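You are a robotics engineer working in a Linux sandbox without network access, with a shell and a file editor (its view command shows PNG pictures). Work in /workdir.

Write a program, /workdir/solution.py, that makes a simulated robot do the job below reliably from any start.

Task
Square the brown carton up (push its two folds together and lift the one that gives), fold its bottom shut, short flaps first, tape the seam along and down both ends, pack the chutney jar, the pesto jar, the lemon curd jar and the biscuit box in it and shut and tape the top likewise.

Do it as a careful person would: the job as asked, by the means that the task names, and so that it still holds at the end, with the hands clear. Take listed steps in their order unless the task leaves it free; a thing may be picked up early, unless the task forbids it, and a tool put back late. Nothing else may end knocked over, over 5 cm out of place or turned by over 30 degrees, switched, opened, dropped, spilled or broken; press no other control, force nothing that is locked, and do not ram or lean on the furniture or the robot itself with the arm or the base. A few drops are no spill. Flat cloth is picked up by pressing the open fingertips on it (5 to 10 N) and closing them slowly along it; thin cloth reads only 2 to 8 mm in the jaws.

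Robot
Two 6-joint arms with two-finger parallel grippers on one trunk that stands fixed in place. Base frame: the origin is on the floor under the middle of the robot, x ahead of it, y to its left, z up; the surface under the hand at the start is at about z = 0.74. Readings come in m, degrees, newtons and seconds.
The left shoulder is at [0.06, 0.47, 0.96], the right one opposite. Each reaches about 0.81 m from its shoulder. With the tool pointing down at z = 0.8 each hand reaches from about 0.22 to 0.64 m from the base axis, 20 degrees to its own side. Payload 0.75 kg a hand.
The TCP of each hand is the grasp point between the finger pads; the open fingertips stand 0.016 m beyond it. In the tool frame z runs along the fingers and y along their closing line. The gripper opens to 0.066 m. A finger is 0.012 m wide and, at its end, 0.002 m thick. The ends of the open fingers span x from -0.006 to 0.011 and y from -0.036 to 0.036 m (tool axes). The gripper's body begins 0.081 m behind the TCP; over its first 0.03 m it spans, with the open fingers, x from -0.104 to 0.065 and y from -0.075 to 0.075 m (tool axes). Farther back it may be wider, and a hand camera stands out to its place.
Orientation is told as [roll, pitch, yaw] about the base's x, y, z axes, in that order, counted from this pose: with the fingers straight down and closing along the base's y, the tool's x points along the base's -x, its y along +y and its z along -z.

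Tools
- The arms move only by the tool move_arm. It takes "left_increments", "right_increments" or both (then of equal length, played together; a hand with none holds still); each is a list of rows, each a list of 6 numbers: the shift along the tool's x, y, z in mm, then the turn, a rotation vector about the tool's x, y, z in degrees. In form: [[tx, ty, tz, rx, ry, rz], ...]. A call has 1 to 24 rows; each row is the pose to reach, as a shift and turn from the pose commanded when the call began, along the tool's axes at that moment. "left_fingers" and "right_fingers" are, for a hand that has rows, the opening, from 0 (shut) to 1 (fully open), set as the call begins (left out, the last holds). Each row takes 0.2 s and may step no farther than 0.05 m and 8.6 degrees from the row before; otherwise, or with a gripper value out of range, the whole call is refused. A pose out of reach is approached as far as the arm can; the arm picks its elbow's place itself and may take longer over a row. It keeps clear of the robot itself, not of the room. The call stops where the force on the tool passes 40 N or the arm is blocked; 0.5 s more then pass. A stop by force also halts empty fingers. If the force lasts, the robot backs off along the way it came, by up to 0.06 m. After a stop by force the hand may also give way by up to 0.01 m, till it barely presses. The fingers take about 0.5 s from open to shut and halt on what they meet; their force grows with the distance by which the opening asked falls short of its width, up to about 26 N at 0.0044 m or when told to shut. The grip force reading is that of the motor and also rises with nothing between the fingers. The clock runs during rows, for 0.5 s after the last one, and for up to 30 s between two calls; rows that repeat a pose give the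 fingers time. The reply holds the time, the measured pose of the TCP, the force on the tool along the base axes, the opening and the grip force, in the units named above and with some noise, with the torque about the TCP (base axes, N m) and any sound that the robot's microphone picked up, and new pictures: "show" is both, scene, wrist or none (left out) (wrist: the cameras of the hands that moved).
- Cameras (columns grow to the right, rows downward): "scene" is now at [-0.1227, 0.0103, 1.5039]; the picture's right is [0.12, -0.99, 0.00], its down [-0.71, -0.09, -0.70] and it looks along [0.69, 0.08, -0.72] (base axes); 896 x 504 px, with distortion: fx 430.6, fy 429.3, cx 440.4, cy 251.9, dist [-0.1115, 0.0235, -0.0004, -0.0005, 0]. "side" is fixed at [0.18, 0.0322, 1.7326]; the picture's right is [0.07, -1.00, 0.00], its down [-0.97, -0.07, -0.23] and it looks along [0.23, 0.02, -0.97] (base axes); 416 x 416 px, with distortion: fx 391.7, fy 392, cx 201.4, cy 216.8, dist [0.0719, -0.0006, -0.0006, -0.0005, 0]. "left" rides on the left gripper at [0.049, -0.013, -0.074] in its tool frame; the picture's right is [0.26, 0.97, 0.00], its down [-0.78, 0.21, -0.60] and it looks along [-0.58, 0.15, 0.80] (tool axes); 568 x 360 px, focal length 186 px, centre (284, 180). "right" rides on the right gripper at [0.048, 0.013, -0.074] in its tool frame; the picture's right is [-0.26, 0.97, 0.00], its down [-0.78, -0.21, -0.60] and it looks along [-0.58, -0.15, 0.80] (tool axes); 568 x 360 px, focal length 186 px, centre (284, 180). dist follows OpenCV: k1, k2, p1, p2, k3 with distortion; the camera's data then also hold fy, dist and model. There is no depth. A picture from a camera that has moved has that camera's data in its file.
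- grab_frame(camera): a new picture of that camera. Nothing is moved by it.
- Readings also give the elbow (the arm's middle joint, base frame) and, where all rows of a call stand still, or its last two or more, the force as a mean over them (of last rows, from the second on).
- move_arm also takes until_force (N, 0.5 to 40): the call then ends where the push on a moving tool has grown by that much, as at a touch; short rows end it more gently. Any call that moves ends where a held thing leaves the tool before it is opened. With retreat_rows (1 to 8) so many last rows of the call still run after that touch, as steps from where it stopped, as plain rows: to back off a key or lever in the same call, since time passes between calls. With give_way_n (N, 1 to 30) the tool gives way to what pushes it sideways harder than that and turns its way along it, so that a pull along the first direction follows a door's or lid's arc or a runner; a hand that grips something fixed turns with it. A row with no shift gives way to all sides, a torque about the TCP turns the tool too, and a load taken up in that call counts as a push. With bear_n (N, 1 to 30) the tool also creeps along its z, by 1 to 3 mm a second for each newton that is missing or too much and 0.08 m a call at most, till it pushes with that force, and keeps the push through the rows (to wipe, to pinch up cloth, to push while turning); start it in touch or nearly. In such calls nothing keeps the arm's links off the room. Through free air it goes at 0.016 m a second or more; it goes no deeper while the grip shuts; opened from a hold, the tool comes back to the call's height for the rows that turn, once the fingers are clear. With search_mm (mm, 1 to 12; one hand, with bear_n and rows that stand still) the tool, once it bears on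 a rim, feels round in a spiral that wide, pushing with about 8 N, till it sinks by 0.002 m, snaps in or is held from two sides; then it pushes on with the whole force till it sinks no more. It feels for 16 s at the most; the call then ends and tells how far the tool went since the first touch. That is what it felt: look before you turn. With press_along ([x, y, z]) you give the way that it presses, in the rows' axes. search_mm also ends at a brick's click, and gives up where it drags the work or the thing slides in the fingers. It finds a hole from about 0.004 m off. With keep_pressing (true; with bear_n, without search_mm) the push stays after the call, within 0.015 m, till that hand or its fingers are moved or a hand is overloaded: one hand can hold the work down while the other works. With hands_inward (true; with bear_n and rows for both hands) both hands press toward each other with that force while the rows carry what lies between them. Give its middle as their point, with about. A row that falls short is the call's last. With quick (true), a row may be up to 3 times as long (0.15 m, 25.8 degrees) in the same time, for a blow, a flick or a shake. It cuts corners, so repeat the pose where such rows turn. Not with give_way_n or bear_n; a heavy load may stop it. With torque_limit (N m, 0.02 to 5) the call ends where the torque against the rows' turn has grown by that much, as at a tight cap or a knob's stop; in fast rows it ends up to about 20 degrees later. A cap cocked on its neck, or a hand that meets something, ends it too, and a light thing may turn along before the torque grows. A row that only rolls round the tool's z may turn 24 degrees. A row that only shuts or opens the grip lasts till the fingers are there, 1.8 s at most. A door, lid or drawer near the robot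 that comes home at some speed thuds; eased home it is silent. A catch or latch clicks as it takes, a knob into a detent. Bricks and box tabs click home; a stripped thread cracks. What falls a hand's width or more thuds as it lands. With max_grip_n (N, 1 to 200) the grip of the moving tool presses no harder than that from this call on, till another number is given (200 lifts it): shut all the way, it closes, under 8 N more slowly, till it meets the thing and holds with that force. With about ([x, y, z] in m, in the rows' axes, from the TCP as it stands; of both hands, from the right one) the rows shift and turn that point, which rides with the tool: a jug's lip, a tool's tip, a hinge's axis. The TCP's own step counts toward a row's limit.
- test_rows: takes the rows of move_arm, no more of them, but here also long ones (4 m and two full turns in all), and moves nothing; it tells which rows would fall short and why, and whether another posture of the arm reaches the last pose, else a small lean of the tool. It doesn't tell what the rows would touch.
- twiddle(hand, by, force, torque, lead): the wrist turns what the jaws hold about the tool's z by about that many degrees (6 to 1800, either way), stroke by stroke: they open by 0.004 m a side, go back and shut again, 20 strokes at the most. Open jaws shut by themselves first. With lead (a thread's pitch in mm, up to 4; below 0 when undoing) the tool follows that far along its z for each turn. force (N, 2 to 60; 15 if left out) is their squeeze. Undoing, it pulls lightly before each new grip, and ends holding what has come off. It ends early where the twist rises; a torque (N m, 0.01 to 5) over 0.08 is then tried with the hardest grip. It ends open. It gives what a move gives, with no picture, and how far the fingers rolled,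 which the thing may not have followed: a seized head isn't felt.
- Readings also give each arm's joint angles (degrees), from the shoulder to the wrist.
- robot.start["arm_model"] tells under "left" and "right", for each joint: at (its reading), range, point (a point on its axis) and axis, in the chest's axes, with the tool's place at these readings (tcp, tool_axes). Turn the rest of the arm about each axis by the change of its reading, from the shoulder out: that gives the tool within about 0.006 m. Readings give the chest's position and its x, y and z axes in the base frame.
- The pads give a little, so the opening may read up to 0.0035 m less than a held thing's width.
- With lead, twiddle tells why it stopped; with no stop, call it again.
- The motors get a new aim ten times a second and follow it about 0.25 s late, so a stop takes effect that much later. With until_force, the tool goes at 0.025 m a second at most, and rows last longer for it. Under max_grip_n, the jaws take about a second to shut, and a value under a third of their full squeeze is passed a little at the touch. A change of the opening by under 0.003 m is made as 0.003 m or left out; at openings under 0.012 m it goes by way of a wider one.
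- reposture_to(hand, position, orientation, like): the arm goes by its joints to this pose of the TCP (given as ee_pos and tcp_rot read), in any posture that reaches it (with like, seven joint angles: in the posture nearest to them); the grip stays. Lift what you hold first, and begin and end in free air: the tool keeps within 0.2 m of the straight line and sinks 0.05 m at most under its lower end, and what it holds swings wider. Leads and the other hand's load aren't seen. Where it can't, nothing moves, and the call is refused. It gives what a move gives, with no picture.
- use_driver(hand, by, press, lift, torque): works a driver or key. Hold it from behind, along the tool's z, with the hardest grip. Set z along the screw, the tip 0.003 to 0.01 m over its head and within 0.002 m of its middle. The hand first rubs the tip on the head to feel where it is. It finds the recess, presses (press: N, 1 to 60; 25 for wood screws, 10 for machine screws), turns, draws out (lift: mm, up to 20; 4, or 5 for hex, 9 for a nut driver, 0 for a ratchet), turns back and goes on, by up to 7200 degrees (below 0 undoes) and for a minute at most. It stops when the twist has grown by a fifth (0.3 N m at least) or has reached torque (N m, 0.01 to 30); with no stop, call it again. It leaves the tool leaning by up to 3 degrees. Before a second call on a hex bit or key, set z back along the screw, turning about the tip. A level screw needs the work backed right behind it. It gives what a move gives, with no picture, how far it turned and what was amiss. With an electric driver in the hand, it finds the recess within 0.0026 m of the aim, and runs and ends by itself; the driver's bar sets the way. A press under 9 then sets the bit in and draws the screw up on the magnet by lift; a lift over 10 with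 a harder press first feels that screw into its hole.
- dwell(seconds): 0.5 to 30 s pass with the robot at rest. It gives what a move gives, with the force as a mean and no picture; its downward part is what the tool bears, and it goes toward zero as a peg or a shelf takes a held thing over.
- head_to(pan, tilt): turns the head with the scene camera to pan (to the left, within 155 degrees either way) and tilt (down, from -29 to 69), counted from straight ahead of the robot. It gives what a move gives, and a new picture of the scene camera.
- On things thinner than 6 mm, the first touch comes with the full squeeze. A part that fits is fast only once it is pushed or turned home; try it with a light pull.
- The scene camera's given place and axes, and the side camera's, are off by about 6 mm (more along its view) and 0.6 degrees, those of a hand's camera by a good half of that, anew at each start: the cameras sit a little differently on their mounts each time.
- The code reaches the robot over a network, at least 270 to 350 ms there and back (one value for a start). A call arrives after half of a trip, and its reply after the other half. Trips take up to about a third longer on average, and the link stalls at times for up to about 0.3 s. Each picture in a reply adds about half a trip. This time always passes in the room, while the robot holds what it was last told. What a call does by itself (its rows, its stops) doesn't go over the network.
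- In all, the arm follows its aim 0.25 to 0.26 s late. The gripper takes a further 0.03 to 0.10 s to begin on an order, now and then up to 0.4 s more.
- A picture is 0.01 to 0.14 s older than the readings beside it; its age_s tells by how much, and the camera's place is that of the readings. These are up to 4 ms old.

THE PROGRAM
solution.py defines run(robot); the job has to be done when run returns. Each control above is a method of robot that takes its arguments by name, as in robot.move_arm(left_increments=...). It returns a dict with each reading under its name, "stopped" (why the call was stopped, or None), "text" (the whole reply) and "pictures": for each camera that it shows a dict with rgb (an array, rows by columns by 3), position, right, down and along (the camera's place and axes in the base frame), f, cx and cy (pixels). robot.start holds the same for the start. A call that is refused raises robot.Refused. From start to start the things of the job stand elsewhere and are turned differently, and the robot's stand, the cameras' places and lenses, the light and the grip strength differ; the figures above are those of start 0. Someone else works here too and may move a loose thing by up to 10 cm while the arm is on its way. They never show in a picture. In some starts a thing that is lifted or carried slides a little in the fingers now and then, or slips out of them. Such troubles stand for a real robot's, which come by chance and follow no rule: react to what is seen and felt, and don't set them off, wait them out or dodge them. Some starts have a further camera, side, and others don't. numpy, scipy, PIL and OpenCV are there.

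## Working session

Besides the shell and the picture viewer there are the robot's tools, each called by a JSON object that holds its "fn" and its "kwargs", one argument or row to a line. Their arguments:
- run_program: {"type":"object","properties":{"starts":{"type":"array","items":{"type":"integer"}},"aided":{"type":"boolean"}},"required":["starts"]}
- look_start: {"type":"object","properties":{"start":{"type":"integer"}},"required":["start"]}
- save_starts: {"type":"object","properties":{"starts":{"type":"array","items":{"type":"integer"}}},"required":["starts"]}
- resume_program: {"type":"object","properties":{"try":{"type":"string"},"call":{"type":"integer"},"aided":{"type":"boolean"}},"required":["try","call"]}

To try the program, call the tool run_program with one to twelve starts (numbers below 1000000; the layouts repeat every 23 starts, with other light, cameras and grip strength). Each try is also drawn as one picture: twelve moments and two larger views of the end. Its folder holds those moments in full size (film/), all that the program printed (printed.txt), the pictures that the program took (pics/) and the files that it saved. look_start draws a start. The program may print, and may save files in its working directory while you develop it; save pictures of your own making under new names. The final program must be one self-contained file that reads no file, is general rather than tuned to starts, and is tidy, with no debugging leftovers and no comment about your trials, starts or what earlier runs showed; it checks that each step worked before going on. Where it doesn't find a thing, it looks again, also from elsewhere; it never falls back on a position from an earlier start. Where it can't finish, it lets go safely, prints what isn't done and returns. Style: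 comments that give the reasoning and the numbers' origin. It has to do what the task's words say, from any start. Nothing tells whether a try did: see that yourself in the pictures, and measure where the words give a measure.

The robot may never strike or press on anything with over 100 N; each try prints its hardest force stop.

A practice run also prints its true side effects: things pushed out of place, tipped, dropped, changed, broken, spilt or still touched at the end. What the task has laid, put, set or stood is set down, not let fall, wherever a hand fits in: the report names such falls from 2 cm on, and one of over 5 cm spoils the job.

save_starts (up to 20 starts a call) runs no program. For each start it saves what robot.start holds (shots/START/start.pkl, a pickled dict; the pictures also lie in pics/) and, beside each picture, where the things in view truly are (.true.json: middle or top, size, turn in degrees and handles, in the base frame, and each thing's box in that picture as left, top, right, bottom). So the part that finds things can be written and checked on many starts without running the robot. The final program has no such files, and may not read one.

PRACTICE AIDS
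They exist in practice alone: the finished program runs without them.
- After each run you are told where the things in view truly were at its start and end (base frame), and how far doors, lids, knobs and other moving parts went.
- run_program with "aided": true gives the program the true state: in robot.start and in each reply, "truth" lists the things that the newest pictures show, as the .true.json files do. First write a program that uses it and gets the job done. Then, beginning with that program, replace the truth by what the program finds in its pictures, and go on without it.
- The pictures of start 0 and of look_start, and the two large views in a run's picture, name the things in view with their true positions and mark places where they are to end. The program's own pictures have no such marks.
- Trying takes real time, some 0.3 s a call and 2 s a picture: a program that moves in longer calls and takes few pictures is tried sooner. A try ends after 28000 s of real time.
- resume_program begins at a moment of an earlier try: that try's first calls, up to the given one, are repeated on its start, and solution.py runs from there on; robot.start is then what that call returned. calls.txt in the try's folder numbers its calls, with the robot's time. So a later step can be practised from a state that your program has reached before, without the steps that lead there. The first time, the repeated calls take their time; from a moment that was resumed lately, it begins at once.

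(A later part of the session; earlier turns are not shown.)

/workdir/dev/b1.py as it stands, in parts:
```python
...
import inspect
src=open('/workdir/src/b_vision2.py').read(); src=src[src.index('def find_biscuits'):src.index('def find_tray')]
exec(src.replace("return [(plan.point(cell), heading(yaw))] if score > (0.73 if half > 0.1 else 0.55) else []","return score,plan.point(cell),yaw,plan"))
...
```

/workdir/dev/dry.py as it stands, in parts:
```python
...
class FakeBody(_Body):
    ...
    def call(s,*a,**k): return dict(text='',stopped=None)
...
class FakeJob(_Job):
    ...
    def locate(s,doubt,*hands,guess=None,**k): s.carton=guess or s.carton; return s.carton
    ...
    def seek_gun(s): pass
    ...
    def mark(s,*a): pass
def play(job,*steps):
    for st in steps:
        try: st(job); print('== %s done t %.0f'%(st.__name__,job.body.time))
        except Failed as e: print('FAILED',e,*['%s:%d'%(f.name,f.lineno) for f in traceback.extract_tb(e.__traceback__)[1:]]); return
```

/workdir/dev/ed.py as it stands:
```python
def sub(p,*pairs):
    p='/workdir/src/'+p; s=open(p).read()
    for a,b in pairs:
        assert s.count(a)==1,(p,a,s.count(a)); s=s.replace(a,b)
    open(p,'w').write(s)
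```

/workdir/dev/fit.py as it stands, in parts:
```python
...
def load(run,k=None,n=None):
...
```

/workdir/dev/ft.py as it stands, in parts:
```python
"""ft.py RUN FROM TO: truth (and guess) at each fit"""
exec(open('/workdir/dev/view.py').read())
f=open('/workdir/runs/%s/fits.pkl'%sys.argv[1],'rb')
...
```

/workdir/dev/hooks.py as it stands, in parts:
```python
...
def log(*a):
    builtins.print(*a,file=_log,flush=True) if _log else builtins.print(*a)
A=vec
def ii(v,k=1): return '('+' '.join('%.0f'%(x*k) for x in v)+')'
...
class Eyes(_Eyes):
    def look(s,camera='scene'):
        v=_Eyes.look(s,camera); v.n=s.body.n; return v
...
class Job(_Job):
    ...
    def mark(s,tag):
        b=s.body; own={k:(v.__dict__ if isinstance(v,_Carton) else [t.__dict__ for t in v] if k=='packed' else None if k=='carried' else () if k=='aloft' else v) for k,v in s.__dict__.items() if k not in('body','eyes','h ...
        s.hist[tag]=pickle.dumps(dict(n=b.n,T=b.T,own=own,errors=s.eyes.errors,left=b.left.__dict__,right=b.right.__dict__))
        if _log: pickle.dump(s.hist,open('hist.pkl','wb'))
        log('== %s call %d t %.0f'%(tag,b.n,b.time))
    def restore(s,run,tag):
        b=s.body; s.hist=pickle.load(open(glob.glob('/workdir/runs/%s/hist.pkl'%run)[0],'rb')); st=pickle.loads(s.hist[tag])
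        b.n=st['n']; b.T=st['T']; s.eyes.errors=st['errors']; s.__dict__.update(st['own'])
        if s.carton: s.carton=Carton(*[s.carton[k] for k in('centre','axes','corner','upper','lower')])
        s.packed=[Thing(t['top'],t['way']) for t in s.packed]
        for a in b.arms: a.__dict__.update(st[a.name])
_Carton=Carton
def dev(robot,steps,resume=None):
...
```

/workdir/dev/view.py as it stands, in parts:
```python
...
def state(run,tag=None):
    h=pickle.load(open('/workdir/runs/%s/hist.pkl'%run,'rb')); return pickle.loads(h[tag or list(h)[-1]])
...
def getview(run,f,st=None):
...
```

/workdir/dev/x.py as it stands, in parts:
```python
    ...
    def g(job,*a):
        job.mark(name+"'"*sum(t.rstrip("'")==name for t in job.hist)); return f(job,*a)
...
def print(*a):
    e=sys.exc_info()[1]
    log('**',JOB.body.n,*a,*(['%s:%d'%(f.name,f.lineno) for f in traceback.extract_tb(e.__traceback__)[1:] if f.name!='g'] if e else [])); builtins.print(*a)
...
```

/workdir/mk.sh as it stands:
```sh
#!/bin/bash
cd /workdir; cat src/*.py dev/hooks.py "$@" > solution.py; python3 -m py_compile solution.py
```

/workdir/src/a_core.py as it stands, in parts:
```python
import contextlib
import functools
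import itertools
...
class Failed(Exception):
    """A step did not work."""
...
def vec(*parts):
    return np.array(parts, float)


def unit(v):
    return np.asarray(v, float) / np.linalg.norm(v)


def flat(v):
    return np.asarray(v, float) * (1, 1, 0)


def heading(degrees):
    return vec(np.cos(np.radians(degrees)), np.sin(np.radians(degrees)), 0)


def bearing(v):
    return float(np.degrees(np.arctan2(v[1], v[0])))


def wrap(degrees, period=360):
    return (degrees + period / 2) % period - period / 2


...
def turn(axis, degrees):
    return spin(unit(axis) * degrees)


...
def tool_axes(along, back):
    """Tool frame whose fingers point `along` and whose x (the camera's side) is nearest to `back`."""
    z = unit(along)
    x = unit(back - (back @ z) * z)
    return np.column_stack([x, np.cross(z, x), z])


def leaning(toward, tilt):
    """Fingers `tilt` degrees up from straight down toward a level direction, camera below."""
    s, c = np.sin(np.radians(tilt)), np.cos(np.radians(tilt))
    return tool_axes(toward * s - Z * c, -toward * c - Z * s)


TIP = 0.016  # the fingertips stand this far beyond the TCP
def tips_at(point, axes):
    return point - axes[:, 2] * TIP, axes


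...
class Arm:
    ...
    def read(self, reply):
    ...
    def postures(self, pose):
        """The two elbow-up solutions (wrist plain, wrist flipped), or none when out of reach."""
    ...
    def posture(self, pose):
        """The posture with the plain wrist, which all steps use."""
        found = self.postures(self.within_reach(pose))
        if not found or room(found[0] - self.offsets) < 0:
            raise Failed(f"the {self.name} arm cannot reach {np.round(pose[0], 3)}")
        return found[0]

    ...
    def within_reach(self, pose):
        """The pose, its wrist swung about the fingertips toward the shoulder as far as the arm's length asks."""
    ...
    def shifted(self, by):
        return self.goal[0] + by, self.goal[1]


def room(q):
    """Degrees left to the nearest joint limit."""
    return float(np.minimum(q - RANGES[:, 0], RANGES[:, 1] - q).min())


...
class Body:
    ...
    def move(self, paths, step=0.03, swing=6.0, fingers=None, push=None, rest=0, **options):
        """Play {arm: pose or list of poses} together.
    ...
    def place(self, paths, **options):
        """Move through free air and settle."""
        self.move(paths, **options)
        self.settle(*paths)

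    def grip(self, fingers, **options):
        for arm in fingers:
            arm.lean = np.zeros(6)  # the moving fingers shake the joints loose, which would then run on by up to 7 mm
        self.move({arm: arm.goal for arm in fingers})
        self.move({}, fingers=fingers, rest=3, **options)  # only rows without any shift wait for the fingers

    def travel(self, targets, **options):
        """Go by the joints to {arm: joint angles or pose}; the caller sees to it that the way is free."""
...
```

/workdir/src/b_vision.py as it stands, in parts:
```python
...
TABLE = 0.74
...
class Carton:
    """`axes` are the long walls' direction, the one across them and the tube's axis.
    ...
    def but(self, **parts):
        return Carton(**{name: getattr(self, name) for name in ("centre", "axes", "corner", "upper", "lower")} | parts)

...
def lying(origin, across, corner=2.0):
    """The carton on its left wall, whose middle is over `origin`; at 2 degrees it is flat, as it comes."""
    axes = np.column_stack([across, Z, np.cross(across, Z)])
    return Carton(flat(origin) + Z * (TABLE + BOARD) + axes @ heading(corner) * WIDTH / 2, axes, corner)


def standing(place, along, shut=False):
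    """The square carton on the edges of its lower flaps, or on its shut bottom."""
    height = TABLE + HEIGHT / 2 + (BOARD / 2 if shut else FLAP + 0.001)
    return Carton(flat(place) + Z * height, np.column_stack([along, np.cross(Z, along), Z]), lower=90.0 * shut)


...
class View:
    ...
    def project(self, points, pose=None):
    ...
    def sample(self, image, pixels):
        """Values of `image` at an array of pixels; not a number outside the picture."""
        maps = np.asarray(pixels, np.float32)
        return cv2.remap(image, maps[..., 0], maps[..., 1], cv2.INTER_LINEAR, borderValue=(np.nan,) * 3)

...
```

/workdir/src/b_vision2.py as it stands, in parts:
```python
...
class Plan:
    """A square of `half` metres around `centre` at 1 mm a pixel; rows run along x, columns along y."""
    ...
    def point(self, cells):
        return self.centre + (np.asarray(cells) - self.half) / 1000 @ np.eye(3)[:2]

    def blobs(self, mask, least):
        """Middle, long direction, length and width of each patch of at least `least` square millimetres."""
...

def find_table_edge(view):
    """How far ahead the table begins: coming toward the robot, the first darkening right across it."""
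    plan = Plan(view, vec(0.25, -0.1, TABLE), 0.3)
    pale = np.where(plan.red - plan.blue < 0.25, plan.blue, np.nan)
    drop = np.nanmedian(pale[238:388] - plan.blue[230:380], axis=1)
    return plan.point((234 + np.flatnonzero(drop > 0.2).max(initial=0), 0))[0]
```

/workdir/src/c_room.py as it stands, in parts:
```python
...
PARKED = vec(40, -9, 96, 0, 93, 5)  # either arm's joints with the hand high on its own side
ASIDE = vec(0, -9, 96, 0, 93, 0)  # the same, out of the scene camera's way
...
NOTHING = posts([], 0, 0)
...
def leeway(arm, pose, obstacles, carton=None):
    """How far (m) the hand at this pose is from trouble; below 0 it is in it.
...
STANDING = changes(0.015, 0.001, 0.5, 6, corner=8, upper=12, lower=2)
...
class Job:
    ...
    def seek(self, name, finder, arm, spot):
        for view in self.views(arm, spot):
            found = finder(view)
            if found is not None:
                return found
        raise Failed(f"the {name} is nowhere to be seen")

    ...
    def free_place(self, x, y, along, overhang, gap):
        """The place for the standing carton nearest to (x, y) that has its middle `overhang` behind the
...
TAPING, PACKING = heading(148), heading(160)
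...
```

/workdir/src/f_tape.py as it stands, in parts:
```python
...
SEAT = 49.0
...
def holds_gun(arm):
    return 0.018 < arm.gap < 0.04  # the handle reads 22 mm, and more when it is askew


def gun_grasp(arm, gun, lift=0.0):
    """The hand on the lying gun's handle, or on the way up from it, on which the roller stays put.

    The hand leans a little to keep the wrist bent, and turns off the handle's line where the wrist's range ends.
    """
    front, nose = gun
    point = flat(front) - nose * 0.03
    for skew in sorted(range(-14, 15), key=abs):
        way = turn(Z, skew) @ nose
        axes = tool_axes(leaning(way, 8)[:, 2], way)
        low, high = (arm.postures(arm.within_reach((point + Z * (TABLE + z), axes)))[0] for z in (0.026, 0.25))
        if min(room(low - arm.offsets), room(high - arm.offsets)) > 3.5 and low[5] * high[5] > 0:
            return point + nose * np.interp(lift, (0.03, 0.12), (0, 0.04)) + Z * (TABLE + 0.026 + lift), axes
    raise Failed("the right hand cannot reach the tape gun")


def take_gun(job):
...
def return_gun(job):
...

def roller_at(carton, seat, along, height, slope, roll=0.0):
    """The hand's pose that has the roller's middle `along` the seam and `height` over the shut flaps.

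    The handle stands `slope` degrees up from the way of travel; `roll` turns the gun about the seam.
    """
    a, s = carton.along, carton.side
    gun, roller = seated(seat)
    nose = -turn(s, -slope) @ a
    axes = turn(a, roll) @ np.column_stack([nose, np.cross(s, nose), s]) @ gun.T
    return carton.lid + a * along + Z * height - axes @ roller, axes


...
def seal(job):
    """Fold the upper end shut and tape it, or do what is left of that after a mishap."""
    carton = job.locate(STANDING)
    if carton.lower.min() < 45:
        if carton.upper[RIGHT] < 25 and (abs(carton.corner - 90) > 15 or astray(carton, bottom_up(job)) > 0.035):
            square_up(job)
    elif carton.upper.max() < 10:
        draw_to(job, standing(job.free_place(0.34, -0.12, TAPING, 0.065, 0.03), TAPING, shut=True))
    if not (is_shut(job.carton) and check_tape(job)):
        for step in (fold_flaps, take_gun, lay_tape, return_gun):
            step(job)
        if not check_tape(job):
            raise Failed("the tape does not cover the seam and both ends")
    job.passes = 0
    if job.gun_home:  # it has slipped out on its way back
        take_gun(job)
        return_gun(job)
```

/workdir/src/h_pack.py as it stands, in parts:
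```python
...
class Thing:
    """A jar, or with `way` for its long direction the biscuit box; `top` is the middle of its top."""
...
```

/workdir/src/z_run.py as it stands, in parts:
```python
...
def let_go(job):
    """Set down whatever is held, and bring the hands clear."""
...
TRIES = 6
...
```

```bash
cd /workdir && cp -r src old/src_127b && grep -n "job.gun\b\|self.gun\b\|gun_posts\|find_gun\|gun_home" src/*.py dev/dry.py dev/hooks.py | cut -c1-170; python3 - <<'E'
exec(open('dev/view.py').read())
# colour statistics of roll / card / wood
import glob
for r in sorted(glob.glob('runs/12[47]_start*'))[:24]:
    r=r[5:]; st=state(r,'take_gun'); n=st['n']; T=st['T']['red tape gun']; c=A(*T['centre']); e=heading(T['yaw']); nn=np.cross(Z,e)
    o=r
    for k in (2,4):
        v=getview(r,n+k,st)
        def col(P):
            L=np.log(np.nan_to_num(v.sample(v.rgb,v.project(np.array(P))[None]))+6)[0]; return np.median(L[:,0]-L[:,1]),np.median(L[:,1]-L[:,2])
        roll=[c+e*.04+nn*.0115+heading(a)*.044+Z*.026 for a in range(0,360,20)]
        hub=[c+e*.04+nn*.0115+heading(a)*.022+Z*.029 for a in range(0,360,20)]
        C=Carton(*[st['own']['carton'][k] for k in('centre','axes','corner','upper','lower')])
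        card=[C.centre+C.side*.079+C.along*x+Z*z for x in(-.05,0,.05) for z in(-.02,0,.02)]
        wood=[A(x,-.85,.74) for x in(.4,.45,.5)]
        o+=' | %s roll %.2f %.2f hub %.2f %.2f'%(v.camera[0],*col(roll),*col(hub))+(' card %.2f %.2f far %.2f %.2f'%(*col(card),*col(wood)) if k==2 else '')
    print(o)
E
```

```text
src/b_vision2.py:109:def find_gun(view, around, half):
src/c_room.py:32:def gun_posts(front, nose):
src/c_room.py:87:        self.carton = self.edge = self.tray = self.gun = None
src/c_room.py:88:        self.gun_home = None  # where the tape gun lay, till it is put back
src/c_room.py:119:        self.gun = self.seek("tape gun", lambda view: find_gun(view, ahead, 0.35), right, ahead)
src/c_room.py:123:        return np.vstack([posts(self.tray, 0.002, TABLE + 0.013), gun_posts(*self.gun),
src/f_tape.py:43:        body.travel({right: (gun_grasp(right, job.gun)[0] + Z * 0.17, gun_grasp(right, job.gun)[1])})
src/f_tape.py:44:        found = find_gun(job.eyes.look("right"), job.gun[0], 0.2)
src/f_tape.py:45:        if found is None or np.linalg.norm(flat(found[0] - job.gun[0])) > 0.025:
src/f_tape.py:47:        job.gun = found
src/f_tape.py:53:            job.gun_home = job.gun_home or found
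src/f_tape.py:72:    q = right.posture(gun_grasp(right, job.gun_home, 0.22))
src/f_tape.py:76:    body.move({right: [gun_grasp(right, job.gun_home, lift) for lift in (0.12, 0.06, 0.002)]}, step=0.01)
src/f_tape.py:78:    job.gun, job.gun_home = job.gun_home, None
src/f_tape.py:236:    if job.gun_home:  # it has slipped out on its way back
src/z_run.py:18:    gun = job.gun_home and holds_gun(right)
dev/dry.py:61:        s.body=FakeBody(s); s.eyes=type('E',(),dict(look=lambda *a:None))(); globals()['find_gun']=lambda *a:s.gun
dev/dry.py:62:        s.edge,s.tray,s.gun,fl,s.sq=pickle.load(open('/workdir/v/layouts.pkl','rb'))[layout]; s.carton=lying(*fl); s.packed=[]; s.gun_home=s.carried=None; s
124_start115 | s roll 0.41 0.53 hub 1.00 0.15 card 0.18 0.24 far 0.22 0.28 | r roll 0.41 0.81 hub 1.02 0.15
124_start118 | s roll 0.38 0.66 hub 1.02 0.14 card 0.13 0.24 far 0.21 0.36 | r roll 0.38 0.77 hub 1.04 0.11
124_start122 | s roll 0.42 0.56 hub 1.10 0.20 card 0.22 0.28 far 0.25 0.39 | r roll 0.30 0.11 hub 0.94 0.12
124_start123 | s roll 0.42 0.72 hub 1.07 0.13 card 0.20 0.26 far 0.23 0.32 | r roll 0.38 0.19 hub 0.91 0.05
124_start124 | s roll 0.41 0.68 hub 1.01 0.16 card 0.18 0.24 far 0.23 0.29 | r roll 0.40 0.69 hub 1.02 0.09
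124_start127 | s roll 0.38 0.58 hub 0.88 0.08 card 0.18 0.24 far 0.17 0.23 | r roll 0.38 0.63 hub 0.96 0.10
124_start128 | s roll 0.40 0.66 hub 1.02 0.15 card 0.17 0.25 far 0.22 0.32 | r roll 0.40 0.73 hub 1.01 0.12
124_start129 | s roll 0.42 0.73 hub 1.07 0.13 card 0.20 0.27 far 0.26 0.36 | r roll 0.38 0.61 hub 0.99 0.08
124_start130 | s roll 0.40 0.66 hub 1.01 0.10 card 0.16 0.21 far 0.21 0.28 | r roll 0.37 0.72 hub 0.97 0.09
124_start132 | s roll 0.41 0.68 hub 1.06 0.17 card 0.11 0.21 far 0.23 0.30 | r roll 0.39 0.64 hub 1.06 0.10
124_start133 | s roll 0.41 0.57 hub 0.94 0.11 card 0.18 0.26 far 0.18 0.25 | r roll 0.38 0.64 hub 0.94 0.06
124_start134 | s roll 0.41 0.75 hub 1.11 0.19 card 0.20 0.26 far 0.21 0.29 | r roll 0.38 0.74 hub 1.05 0.12
127_start119 | s roll 0.40 0.66 hub 0.99 0.10 card 0.18 0.25 far 0.19 0.25 | r roll 0.37 0.58 hub 0.92 0.07
127_start122 | s roll 0.43 0.50 hub 1.10 0.21 card 0.21 0.28 far 0.24 0.37 | r roll 0.30 0.10 hub 0.94 0.12
127_start124 | s roll 0.39 0.69 hub 1.03 0.13 card 0.18 0.24 far 0.23 0.28 | r roll 0.41 0.72 hub 1.04 0.10
127_start135 | s roll 0.40 0.62 hub 0.99 0.18 card 0.20 0.28 far 0.21 0.29 | r roll 0.35 0.52 hub 0.95 0.07
127_start136 | s roll 0.39 0.47 hub 1.02 0.15 card 0.19 0.22 far 0.22 0.29 | r roll 0.22 0.06 hub 0.91 0.05
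127_start138 | s roll 0.42 0.62 hub 0.96 0.12 card 0.19 0.26 far 0.23 0.34 | r roll 0.41 0.78 hub 1.03 0.11
127_start154 | s roll 0.38 0.63 hub 1.02 0.15 card 0.14 0.22 far 0.17 0.27 | r roll 0.38 0.66 hub 0.94 0.08
127_start156 | s roll 0.40 0.62 hub 0.96 0.10 card 0.17 0.24 far 0.17 0.21 | r roll 0.38 0.65 hub 0.90 0.06
127_start157 | s roll 0.42 0.61 hub 1.05 0.13 card 0.19 0.26 far 0.30 0.39 | r roll 0.38 0.59 hub 0.96 0.07
127_start31 | s roll 0.41 0.78 hub 1.06 0.14 card 0.19 0.27 far 0.22 0.30 | r roll 0.39 0.70 hub 0.95 0.08
127_start57 | s roll 0.41 0.67 hub 1.02 0.11 card 0.18 0.22 far 0.22 0.26 | r roll 0.40 0.54 hub 0.96 0.07
127_start78 | s roll 0.42 0.69 hub 1.02 0.17 card 0.16 0.25 far 0.21 0.28 | r roll 0.38 0.31 hub 1.01 0.10
```

```bash
cd /workdir && python3 - <<'E'
exec(open('/workdir/dev/ed.py').read())
s=open('src/b_vision2.py').read()
i=s.index('def find_gun'); j=s.index('def find_table_edge')
s=s[:i]+'''# The front end of the tape gun's handle, the way from there to its nose, and the side that it lies on:
# 1 with the roll up, as it is laid out, -1 with the roll down, 0 on edge.
Gun = collections.namedtuple("Gun", "front nose side")


def find_gun(view, around, half):
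    """The tape gun, by its red handle (21 by 131 mm) and the orange roll ahead of it, 30 mm to the left.

    The log ratio of red to green is 1.0 on the handle, 0.4 on the roll and 0.2 on card.  From afar the
    handle's flank shows too, so it is sought at half its height; from close above, at its top.
    """
    plan = Plan(view, flat(around) + Z * (TABLE + (0.04 if view.arm else 0.029)), half)
    orange = plan.red - plan.green
    warm = plan.point(np.argwhere(orange > 0.33))
    for middle, way, length, width in plan.blobs((orange > 0.33) & (plan.green - plan.blue < 0.5 * orange), 600):
        ends = []
        for nose in (way, -way):
            ahead, left = (warm - middle) @ nose, (warm - middle) @ np.cross(Z, nose)
            ends.append((nose, left[(abs(ahead - 0.125) < 0.04) & (abs(left) < 0.08)]))
        nose, roll = max(ends, key=lambda end: len(end[1]))
        if 0.1 < length < 0.175 and width < 0.07 and len(roll) > 400:
            return Gun(middle + nose * (length / 2 if view.arm else 0.066), nose, int(np.clip(roll.mean() / 0.017, -1, 1)))
    return None


'''+s[j:]
open('src/b_vision2.py','w').write(s)
sub('a_core.py',('import contextlib\n','import collections\nimport contextlib\n'))
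E
cat > /tmp/g.py <<'E'
exec(open('/workdir/dev/view.py').read())
import glob,inspect
src=open('/workdir/src/b_vision2.py').read(); src=src[src.index('def find_gun'):src.index('def find_table_edge')].replace('int(np.clip(roll.mean() / 0.017, -1, 1))','(round(roll.mean()*1000),len(roll),round(length*1000))')
exec(src)
def test(r,tag,ks=(2,4)):
    st=state(r,tag); n=st['n']; T=st['T']['red tape gun']; c=A(*T['centre']); e=heading(T['yaw']); h=A(*T['handles'][0]); o='%s %s t%.0f'%(r,tag,T['tilt'])
    fr=h+e*.075
    for k in ks:
        v=getview(r,n+k,st); g=find_gun(v,vec(.5,-.44,0),.4) if not v.arm else find_gun(v,fr,.2)
        o+=' | %s %s'%(v.camera[0],g and '%s %.0f %s'%(ii(flat(g[0]-fr)[:2],1000),wrap(bearing(g[1])-T['yaw']),g[2]))
    print(o)
for r in sorted(glob.glob('runs/12[347]_start*')): test(r[5:],'take_gun')
test('127_start154',"take_gun'"); test('127_start157',"take_gun''",(2,)); test('127_start31',"take_gun'"); test('123_start57',"take_gun'"); test('122_start78',"take_gun'")
E
python3 /tmp/g.py; W=200 N=2000 ./L 103_start31 '\*\*|==' | tail; ls runs/103_start31/pics | tail -4
```

```text
123_start10 take_gun t0 | s (-5 -1) -3 (26, 8135, 154) | r (-7 -2) -1 (32, 6994, 131)
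123_start22 take_gun t0 | s (4 5) -1 (20, 8586, 145) | r (-0 1) 0 (31, 6673, 130)
123_start47 take_gun t0 | s (-2 0) -2 (22, 8405, 148) | r (-7 -4) -1 (30, 7084, 129)
123_start48 take_gun t0 | s (-6 3) -1 (19, 8663, 144) | r (-9 -3) -1 (33, 5989, 129)
123_start5 take_gun t0 | s (8 1) -1 (21, 8030, 145) | r (0 1) -0 (29, 7650, 134)
123_start52 take_gun t0 | s (-10 -4) -1 (16, 9142, 140) | r (-13 -9) -1 (31, 6627, 130)
123_start57 take_gun t0 | s (-4 6) 1 (12, 9867, 133) | r (-5 -3) -0 (30, 6873, 130)
123_start62 take_gun t0 | s (-2 8) 0 (16, 8823, 138) | r (-5 1) -0 (32, 6663, 128)
124_start115 take_gun t0 | s (13 6) -0 (25, 7802, 152) | r (5 3) 1 (31, 7211, 129)
124_start118 take_gun t0 | s (1 4) -2 (20, 8584, 145) | r (-2 -1) -0 (32, 6970, 131)
124_start122 take_gun t0 | s (-7 4) -2 (22, 8328, 146) | r (-11 0) -1 (29, 6915, 131)
124_start123 take_gun t0 | s (-4 4) 1 (12, 9731, 134) | r (-7 -6) -0 (30, 7085, 130)
124_start124 take_gun t0 | s (1 6) -1 (18, 8619, 146) | r (-4 1) -0 (31, 6662, 130)
124_start127 take_gun t0 | s (2 2) -1 (24, 7750, 153) | r (-4 -0) 0 (32, 6290, 129)
124_start128 take_gun t0 | s (4 3) -1 (26, 7952, 151) | r (-2 2) 0 (31, 6961, 129)
124_start129 take_gun t0 | s (2 0) -2 (22, 8206, 150) | r (-3 -4) -1 (32, 6451, 129)
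124_start130 take_gun t0 | s (13 7) 0 (20, 8396, 146) | r (4 4) 1 (32, 6208, 132)
124_start132 take_gun t0 | s (-6 7) -1 (18, 8840, 139) | r (-7 -1) -2 (33, 6255, 130)
124_start133 take_gun t0 | s (-3 1) -1 (15, 9285, 137) | r (-6 -3) -1 (29, 7104, 131)
124_start134 take_gun t0 | s (4 8) -1 (21, 8398, 145) | r (-1 4) 0 (29, 6815, 129)
127_start119 take_gun t0 | s (5 8) -1 (19, 8503, 144) | r (-2 5) 0 (28, 6311, 130)
127_start122 take_gun t0 | s (-7 4) -2 (22, 8322, 147) | r (-11 0) -1 (29, 6947, 130)
127_start124 take_gun t0 | s (0 6) -1 (18, 8639, 145) | r (-4 1) -0 (31, 6641, 130)
127_start135 take_gun t0 | s (-3 7) -1 (19, 8478, 147) | r (-7 1) -0 (28, 6861, 129)
127_start136 take_gun t0 | s (-9 3) 1 (14, 9338, 135) | r (-9 -7) 0 (31, 6471, 128)
127_start138 take_gun t0 | s (8 1) -1 (26, 8016, 153) | r (1 3) 0 (32, 6891, 130)
127_start154 take_gun t0 | s (-5 8) 0 (16, 8704, 138) | r (-5 -1) -0 (32, 6256, 130)
127_start156 take_gun t0 | s (-1 4) -1 (16, 9272, 138) | r (-4 -1) -1 (31, 6728, 130)
127_start157 take_gun t0 | s (5 9) -1 (20, 8470, 148) | r (-1 2) 0 (30, 6553, 131)
127_start31 take_gun t0 | s (-3 8) 0 (13, 9560, 133) | r (-5 -2) -0 (30, 6925, 130)
127_start57 take_gun t0 | s (-4 6) 1 (12, 9863, 133) | r (-5 -2) -0 (31, 6675, 130)
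127_start78 take_gun t0 | s (-0 2) -2 (19, 8652, 146) | r (-8 -1) -0 (32, 6578, 131)
127_start154 take_gun' t176 | s (-10 2) 2 (-19, 2138, 132) | r (-10 -24) 1 (-60, 1603, 102)
127_start157 take_gun'' t0 | s (19 2) -0 (29, 7752, 131)
127_start31 take_gun' t0 | s (19 1) -1 (37, 6533, 128) | r (5 -1) -0 (35, 4359, 131)
123_start57 take_gun' t0 | s (14 -9) -1 (28, 7715, 129) | r (1 -4) -0 (30, 4905, 130)
122_start78 take_gun' t0 | s (7 -19) 2 (14, 7688, 121) | r (-3 -7) 0 (31, 3217, 130)
** 477 While shutting and taping the bottom: the right hand does not get hold of the tape gun. seal:1786 take_gun:2254 take_gun:1659
== let_go'' call 477 t 864
== fold_flaps''' call 483 t 882
== fold_left_flap''' call 484 t 882
== take_gun''' call 527 t 945
** 543 While shutting and taping the bottom: the right hand does not get hold of the tape gun. seal:1786 take_gun:2254 take_gun:1659
== let_go''' call 543 t 986
** 548 NOT DONE shutting and taping the bottom
== end call 548 t 1004
20:41
578_scene.json
578_scene.png
579_scene.json
579_scene.png
```

```bash
cd /workdir && sed -i '/^for r in sorted/d; /^test(/d' /tmp/g.py && cat >> /tmp/g.py <<'E'
print(list(pickle.load(open('runs/103_start31/hist.pkl','rb'))))
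test('103_start31',"take_gun'''",(2,4,6,8))
print(state('103_start31',"take_gun'''")['T']['red tape gun'])
E
python3 /tmp/g.py; CROP=380,160,896,480 SC=1.2 COLS=2 python3 dev/pic.py 103_start31:529,531
```

```text
['get_ready', 'square_up', 'lift_tube', 'fold_flaps', 'fold_short_flaps', 'fold_left_flap', 'take_gun', 'lay_tape', 'let_go', "fold_flaps'", "fold_left_flap'", "take_gun'", "let_go'", "fold_flaps''", "fold_left_flap''", "take_gun''", "let_go''", "fold_flaps'''", "fold_left_flap'''", "take_gun'''", "let_go'''", 'end']
103_start31 take_gun''' t90 | s (36 -18) -30 (24, 7602, 127) | r (-6 -5) 4 (10, 3539, 112) | s (36 -18) -30 (24, 7591, 127) | r (-6 -6) 4 (9, 3447, 112)
{'name': 'red tape gun', 'centre': [0.306, -0.475, 0.789], 'size': [0.307, 0.125, 0.058], 'yaw': 69.0, 'tilt': 90, 'foot_top_z': [0.676, 0.903], 'handles': [[0.272, -0.563, 0.772]], 'at': 485}
(1238, 392)
```

View /workdir/v/m.png

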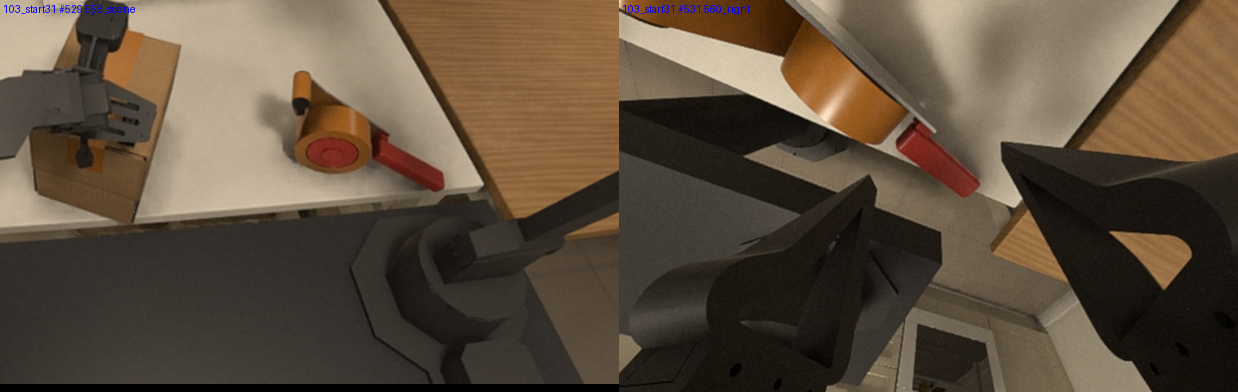

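```bash
cd /workdir && python3 - <<'E'
exec(open('/workdir/dev/ed.py').read())
sub('c_room.py',
('''def gun_posts(front, nose):
    """The lying tape gun, from its handle's front end: handle, roll, and the arm that bears the roller."""
    left = np.cross(Z, nose)
''','''def gun_posts(front, nose, side):
    """The lying tape gun, from its handle's front end: handle, roll, and the arm that bears the roller."""
    left = np.cross(Z, nose) * side
'''),
('''        self.gun = self.seek("tape gun", lambda view: find_gun(view, ahead, 0.35), right, ahead)
''','''        found = self.seek("tape gun", lambda view: find_gun(view, ahead, 0.4), right, ahead)
        self.gun = found._replace(side=1)  # only a look from above tells otherwise
'''))
sub('f_tape.py',
('    front, nose = gun\n    point = flat(front) - nose * 0.03\n','    point, nose = flat(gun.front) - gun.nose * 0.03, gun.nose\n'),
('''        found = find_gun(job.eyes.look("right"), job.gun[0], 0.2)
        if found is None or np.linalg.norm(flat(found[0] - job.gun[0])) > 0.025:
''','''        found = find_gun(job.eyes.look("right"), job.gun.front, 0.2)
        if found is None or found.side != 1 or np.linalg.norm(flat(found.front - job.gun.front)) > 0.025:
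'''),
('''def roller_at(''','''def on_handle(point, nose, camera, pitch, roll=0):
    """The hand across the gun's handle, camera toward the nose (1) or the tail (-1), leaning toward the nose by `pitch`."""
    return point, turn(nose, roll) @ tool_axes(leaning(nose, pitch)[:, 2], nose * camera)


def bring_gun_home(job):
    """Take the fallen gun near its tail, from where it hangs straight down, and lay it in its place with the roll up."""
    body, right = job.body, job.body.right
    (front, nose, side), home = job.gun, job.gun_home
    behind, length = 0.09, 0.255  # from the grip to the handle's front, and to the nose

    def arc(gun, angle, stretch):
        """The grip's place with the gun raised by this angle.  Its nose is always drawn: pushed, it would jam."""
        cosine, sine = heading(angle)[:2]
        return flat(gun.front) + gun.nose * (stretch * length * (1 - cosine) - behind) + Z * (TABLE + 0.024 + length * sine)

    obstacles = gun_posts(*job.gun)
    camera, pitch, roll = max(itertools.product((-side, side), range(-40, 41, 10), (0, -12, 12)), key=lambda way: min(
        0.012, leeway(right, on_handle(arc(job.gun, 0, 0), nose, *way), obstacles, job.carton),
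        room(right.postures(right.within_reach(on_handle(arc(job.gun, 90, 0.5), nose, way[0], 0)))[0]) * 0.003)
        - (abs(way[1]) + abs(way[2])) * 1e-5)
    point, axes = on_handle(arc(job.gun, 0, 0), nose, camera, pitch, roll)
    body.travel({right: (point + Z * 0.12, axes)}, fingers={right: 1})
    body.move({right: (point + Z * 0.05, axes)})
    body.place({right: (point, axes)}, step=0.012)
    body.grip({right: 0}, max_grip_n=11)
    try:
        if not holds_gun(right):
            return
        body.move({right: [on_handle(arc(job.gun, angle, 0.5), nose, camera, pitch * (1 - angle / 90))
                           for angle in range(15, 91, 15)]}, step=0.015)
        # The face that was up now looks the way that the nose did; the wrist's range may ask for a skew.
        ways = [[on_handle(arc(Gun(home.front, way, 1), angle, 1.3), way, camera * side, angle / 2) for angle in range(70, -1, -10)]
                for way in (turn(Z, skew) @ home.nose for skew in (0, -10, 10, -20, 20))]
        way = max(ways, key=lambda poses: min(5, *(room(right.postures(right.within_reach(pose))[0]) for pose in poses)))
        body.travel({right: (way[-1][0] + Z * (length + 0.01), way[-1][1])}, rest=3)
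        body.grip({right: 0}, max_grip_n=200)  # now the nose goes along as the hand leans
        body.move({right: way}, step=0.012)
    finally:
        body.grip({right: 1}, max_grip_n=200)
        body.move({right: (flat(right.goal[0]) + Z * max(0.95, right.goal[0][2]), right.goal[1])})


def topple_gun(job):
    """Push the gun that stands on edge over by the top of its roll, toward its place."""
    body, right = job.body, job.body.right
    top = flat(job.gun.front) + job.gun.nose * 0.06 + Z * (TABLE + 0.085)
    way = np.cross(Z, job.gun.nose)
    way *= np.sign((job.gun_home.front - top) @ way)
    axes = leaning(unit(flat(top - right.shoulder)), 5)
    body.travel({right: tips_at(top - way * 0.055 + Z * 0.12, axes)}, fingers={right: 0})
    body.move({right: [tips_at(top + way * on + Z * up, axes) for on, up in ((-0.055, 0), (0.03, 0.005), (0.03, 0.12))]}, step=0.012)


def recover_gun(job):
    """After the gun has slipped out of the hand: see how it lies, and put it back where it was."""
    body, right = job.body, job.body.right
    for _ in range(4):
        body.travel({right: ASIDE}, fingers={right: 1})
        job.seek_gun()
        middle, across = flat(job.gun.front), np.cross(Z, job.gun.nose)
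        across *= np.sign((right.shoulder - middle) @ across)
        body.travel({right: tips_at(middle + across * 0.02 + Z * 0.98, tool_axes(-Z, across))})
        found = find_gun(job.eyes.look("right"), middle, 0.25)
        if found is None:
            continue
        job.gun, home = found, job.gun_home
        if found.side == 1 and np.linalg.norm(found.front - home.front) < 0.035 and found.nose @ home.nose > 0.9:
            job.gun_home = None
            return body.travel({right: PARKED})
        (bring_gun_home if found.side else topple_gun)(job)
    raise Failed("the fallen tape gun is not back in its place")


def roller_at('''),
('''    carton = job.locate(STANDING)
    if carton.lower.min() < 45:
''','''    if job.gun_home:
        recover_gun(job)
    carton = job.locate(STANDING)
    if carton.lower.min() < 45:
'''),
('''    job.passes = 0
    if job.gun_home:  # it has slipped out on its way back
        take_gun(job)
        return_gun(job)
''','''    job.passes = 0
'''))
s=open('dev/dry.py').read()
s=s.replace("s.carton=lying(*fl); s.packed","s.gun=Gun(*s.gun,1); s.carton=lying(*fl); s.packed")
open('dev/dry.py','w').write(s)
s=open('dev/hooks.py').read()
s=s.replace("        s.packed=[Thing(t['top'],t['way']) for t in s.packed]\n","        s.packed=[Thing(t['top'],t['way']) for t in s.packed]\n        s.gun,s.gun_home=[g and Gun(*(*g,1)[:3]) for g in(s.gun,s.gun_home)]\n")
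s=s.replace("else () if k=='aloft' else v)","else () if k=='aloft' else tuple(v) if isinstance(v,Gun) else v)")
open('dev/hooks.py','w').write(s)
E
cat > /tmp/d.py <<'E'
exec(open('/workdir/dev/dry.py').read())
rng=np.random.default_rng(int(sys.argv[1]))
cases=[(16,.33,-.35,76,-1),(19,.61,-.38,160,1),(11,.59,-.37,125,1),(8,.30,-.49,69,0)]+[(rng.integers(23),rng.uniform(.3,.66),rng.uniform(-.65,-.3),rng.uniform(-180,180),rng.choice([1,-1,0],p=(.45,.45,.1))) for _ in range(int(sys.argv[2]))]
for l,x,y,yaw,side in cases:
    j=FakeJob(l); j.carton=standing(j.free_place(0.365,-0.09,TAPING,0.08,0.03),TAPING).but(upper=90); j.gun_home=j.gun; j.gun=Gun(vec(x,y,.78),heading(yaw),side)
    print('### %d %.2f %.2f %.0f %d home %s %.0f'%(l,x,y,yaw,side,ii(j.gun_home[0][:2],100),bearing(j.gun_home[1])))
    j.obstacles=lambda:NOTHING
    f=bring_gun_home if side else topple_gun
    def g(j):
        n=[0]
        def once(j): f(j); j.gun=j.gun_home
        globals()['bring_gun_home']=globals()['topple_gun']=once
        try: recover_gun(j)
        finally: globals().update(_keep)
    _keep=dict(bring_gun_home=bring_gun_home,topple_gun=topple_gun)
    play(j,g)
E
MO=1.07 python3 /tmp/d.py 0 26 | cut -c1-180
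```

```text
### 16 0.33 -0.35 76 -1 home (47 -49) 12
== g done t 59
### 19 0.61 -0.38 160 1 home (52 -50) 2
bring_gun_home:106 r    3   66   38    8   62 -159 (698 -409 749) room 4 q5 62 step 1 rad 0.59 sp 590 m1.07 
bring_gun_home:111 r   11   38   41    0  101 -149 (575 -367 1003) room 6 q5 64 step 3 rad 0.52 sp 596 m1.07 
== g done t 62
### 11 0.59 -0.37 125 1 home (45 -60) 21
== g done t 59
### 8 0.30 -0.49 69 0 home (47 -54) 23
== g done t 24
### 19 0.40 -0.64 -174 -1 home (52 -50) 2
== g done t 59
### 14 0.63 -0.44 83 -1 home (51 -50) -10
== g done t 58
### 12 0.59 -0.65 129 1 home (48 -53) -23
bring_gun_home:106 r  -25   66   37    7   63 -155 (654 -719 749) room 4 q5 63 step 1 rad 0.59 sp 592 m1.07 
bring_gun_home:111 r  -16   40   36    0  103 -145 (570 -620 1003) room 5 q5 64 step 2 rad 0.53 sp 596 m1.07 
== g done t 60
### 21 0.56 -0.59 131 -1 home (49 -45) 25
== g done t 69
### 1 0.45 -0.64 -135 -1 home (46 -51) -10
== g done t 55
### 6 0.53 -0.43 -42 0 home (58 -51) 18
== g done t 30
### 18 0.55 -0.42 68 1 home (52 -62) 14
== g done t 55
### 22 0.35 -0.40 9 1 home (50 -48) 6
== g done t 58
### 9 0.62 -0.32 -51 -1 home (47 -56) -1
== g done t 61
### 11 0.42 -0.44 -58 1 home (45 -60) 21
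== g done t 58
### 7 0.38 -0.43 -150 -1 home (47 -51) -9
== g done t 55
### 20 0.58 -0.57 136 1 home (53 -49) 1
== g done t 62
### 15 0.35 -0.49 107 1 home (46 -51) -2
== g done t 59
### 7 0.32 -0.51 -109 1 home (47 -51) -9
== g done t 57
### 14 0.41 -0.41 -108 0 home (51 -50) -10
== g done t 25
### 13 0.43 -0.61 46 0 home (49 -51) -17
== g done t 25
### 9 0.64 -0.48 -27 -1 home (47 -56) -1
== g done t 62
### 10 0.66 -0.32 -14 -1 home (59 -60) -14
== g done t 62
### 9 0.49 -0.37 -31 -1 home (47 -56) -1
== g done t 60
### 11 0.56 -0.32 -139 -1 home (45 -60) 21
== g done t 61
### 22 0.65 -0.64 131 0 home (50 -48) 6
== g done t 33
### 21 0.64 -0.60 170 -1 home (49 -45) 25
bring_gun_home:104 r  -12   58   35    2   56   -3 (741 -615 870) room 12 q5 56 step 6 rad 0.55 sp 596 m1.08 
bring_gun_home:105 r  -12   63   38    2   49   -3 (741 -615 800) room 7 q5 49 step 3 rad 0.59 sp 591 m1.09 
bring_gun_home:106 r  -12   68   38    2   44   -3 (741 -615 750) room 2 q5 44 step 1 rad 0.59 sp 589 m1.09 
bring_gun_home:111 r  -13   42   35    0   97   -3 (608 -592 1003) room 4 q5 46 step 4 rad 0.53 sp 595 m1.09 
== g done t 59
### 8 0.47 -0.57 109 0 home (47 -54) 23
== g done t 24
### 18 0.40 -0.46 -21 0 home (52 -62) 14
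== g done t 27
### 15 0.56 -0.43 -170 -1 home (46 -51) -2
== g done t 60
### 0 0.31 -0.38 5 0 home (51 -50) -14
== g done t 28
```

```bash
cd /workdir && sed -i 's/        0.012, leeway(right, on_handle/        0.02, leeway(right, on_handle/' src/f_tape.py && MO=1.06 python3 /tmp/d.py 0 26 | cut -c1-180 | grep -B1 -v -E '^(###|== g)' ; cat > dev/u7.py <<'E'
def gun_log(job,tag):
    b=job.body; b.call('grab_frame',camera='scene'); t=b.T['red tape gun']
    log('#%d %s gun'%(b.n,tag),ii(t['centre'],1000),'yaw %.0f tilt %.0f'%(t['yaw'],t['tilt']),'(old)' if t['at']<b.n-1 else '')
for _n in('bring_gun_home','topple_gun'):
    def _w(job,f=globals()[_n]):
        log('  ->',f.__name__,ii(job.gun.front,1000),'%.0f'%bearing(job.gun.nose),job.gun.side); f(job); gun_log(job,'after')
    globals()[_n]=_w
def drops(job):
    b=job.body; R=b.right; rng=np.random.default_rng(int(job.gun.front[0]*1e6))
    gun_log(job,'first')
    for k in range(5):
        job.mark('drop%d'%k)
        try:
            if k==0:
                job.gun_home=job.gun; job.gun=job.gun._replace(side=-1); bring_gun_home(job)
            else:
                take_gun(job); C=standing(vec(.365,-.1,0),TAPING).but(upper=90)
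                p,ax=roller_at(C,SEAT,-.145,.02,112,-14); q=R.posture((p+C.side*rng.uniform(.05,.13),ax)); t=(1,.8,1,.6)[k-1]
                b.travel({R:R.goal_joints+(q-R.goal_joints)*t}); b.grip({R:1}); R.nose,R.load=Z*TIP,(0.,Z); b.call('dwell',seconds=2); b.move({R:R.shifted(Z*.05)})
            b.travel({R:ASIDE}); gun_log(job,'dropped'); job.mark('rec%d'%k); recover_gun(job); gun_log(job,'recovered')
        except Failed as e:
            print(e); let_go(job)
            if job.gun_home: recover_gun(job); gun_log(job,'recovered 2')
STAGES=(STAGES[0],(drops,'drops')); TRIES=1
E
./mk.sh dev/x.py dev/u7.py
```

```text
### 19 0.61 -0.38 160 1 home (52 -50) 2
bring_gun_home:105 r    3   62   37    7   68 -158 (698 -409 799) room 8 q5 68 step 2 rad 0.58 sp 591 m1.07 
bring_gun_home:106 r    3   66   38    8   62 -159 (698 -409 749) room 4 q5 62 step 1 rad 0.59 sp 590 m1.07 
bring_gun_home:111 r   11   38   41    0  101 -149 (575 -367 1003) room 6 q5 64 step 3 rad 0.52 sp 596 m1.07 
--
### 12 0.59 -0.65 129 1 home (48 -53) -23
bring_gun_home:105 r  -25   62   35    7   68 -154 (654 -719 799) room 8 q5 68 step 2 rad 0.59 sp 593 m1.07 
bring_gun_home:106 r  -25   66   37    7   63 -155 (654 -719 749) room 4 q5 63 step 1 rad 0.59 sp 592 m1.07 
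bring_gun_home:111 r  -16   40   36    0  103 -145 (570 -620 1003) room 5 q5 64 step 2 rad 0.53 sp 596 m1.07 
--
### 21 0.64 -0.60 170 -1 home (49 -45) 25
bring_gun_home:104 r  -12   58   35    2   56   -3 (741 -615 870) room 12 q5 56 step 6 rad 0.55 sp 596 m1.08 
bring_gun_home:105 r  -12   63   38    2   49   -3 (741 -615 800) room 7 q5 49 step 3 rad 0.59 sp 591 m1.09 
bring_gun_home:106 r  -12   68   38    2   44   -3 (741 -615 750) room 2 q5 44 step 1 rad 0.59 sp 589 m1.09 
bring_gun_home:111 r  -13   42   35    0   97   -3 (608 -592 1003) room 4 q5 46 step 4 rad 0.53 sp 595 m1.09 
```

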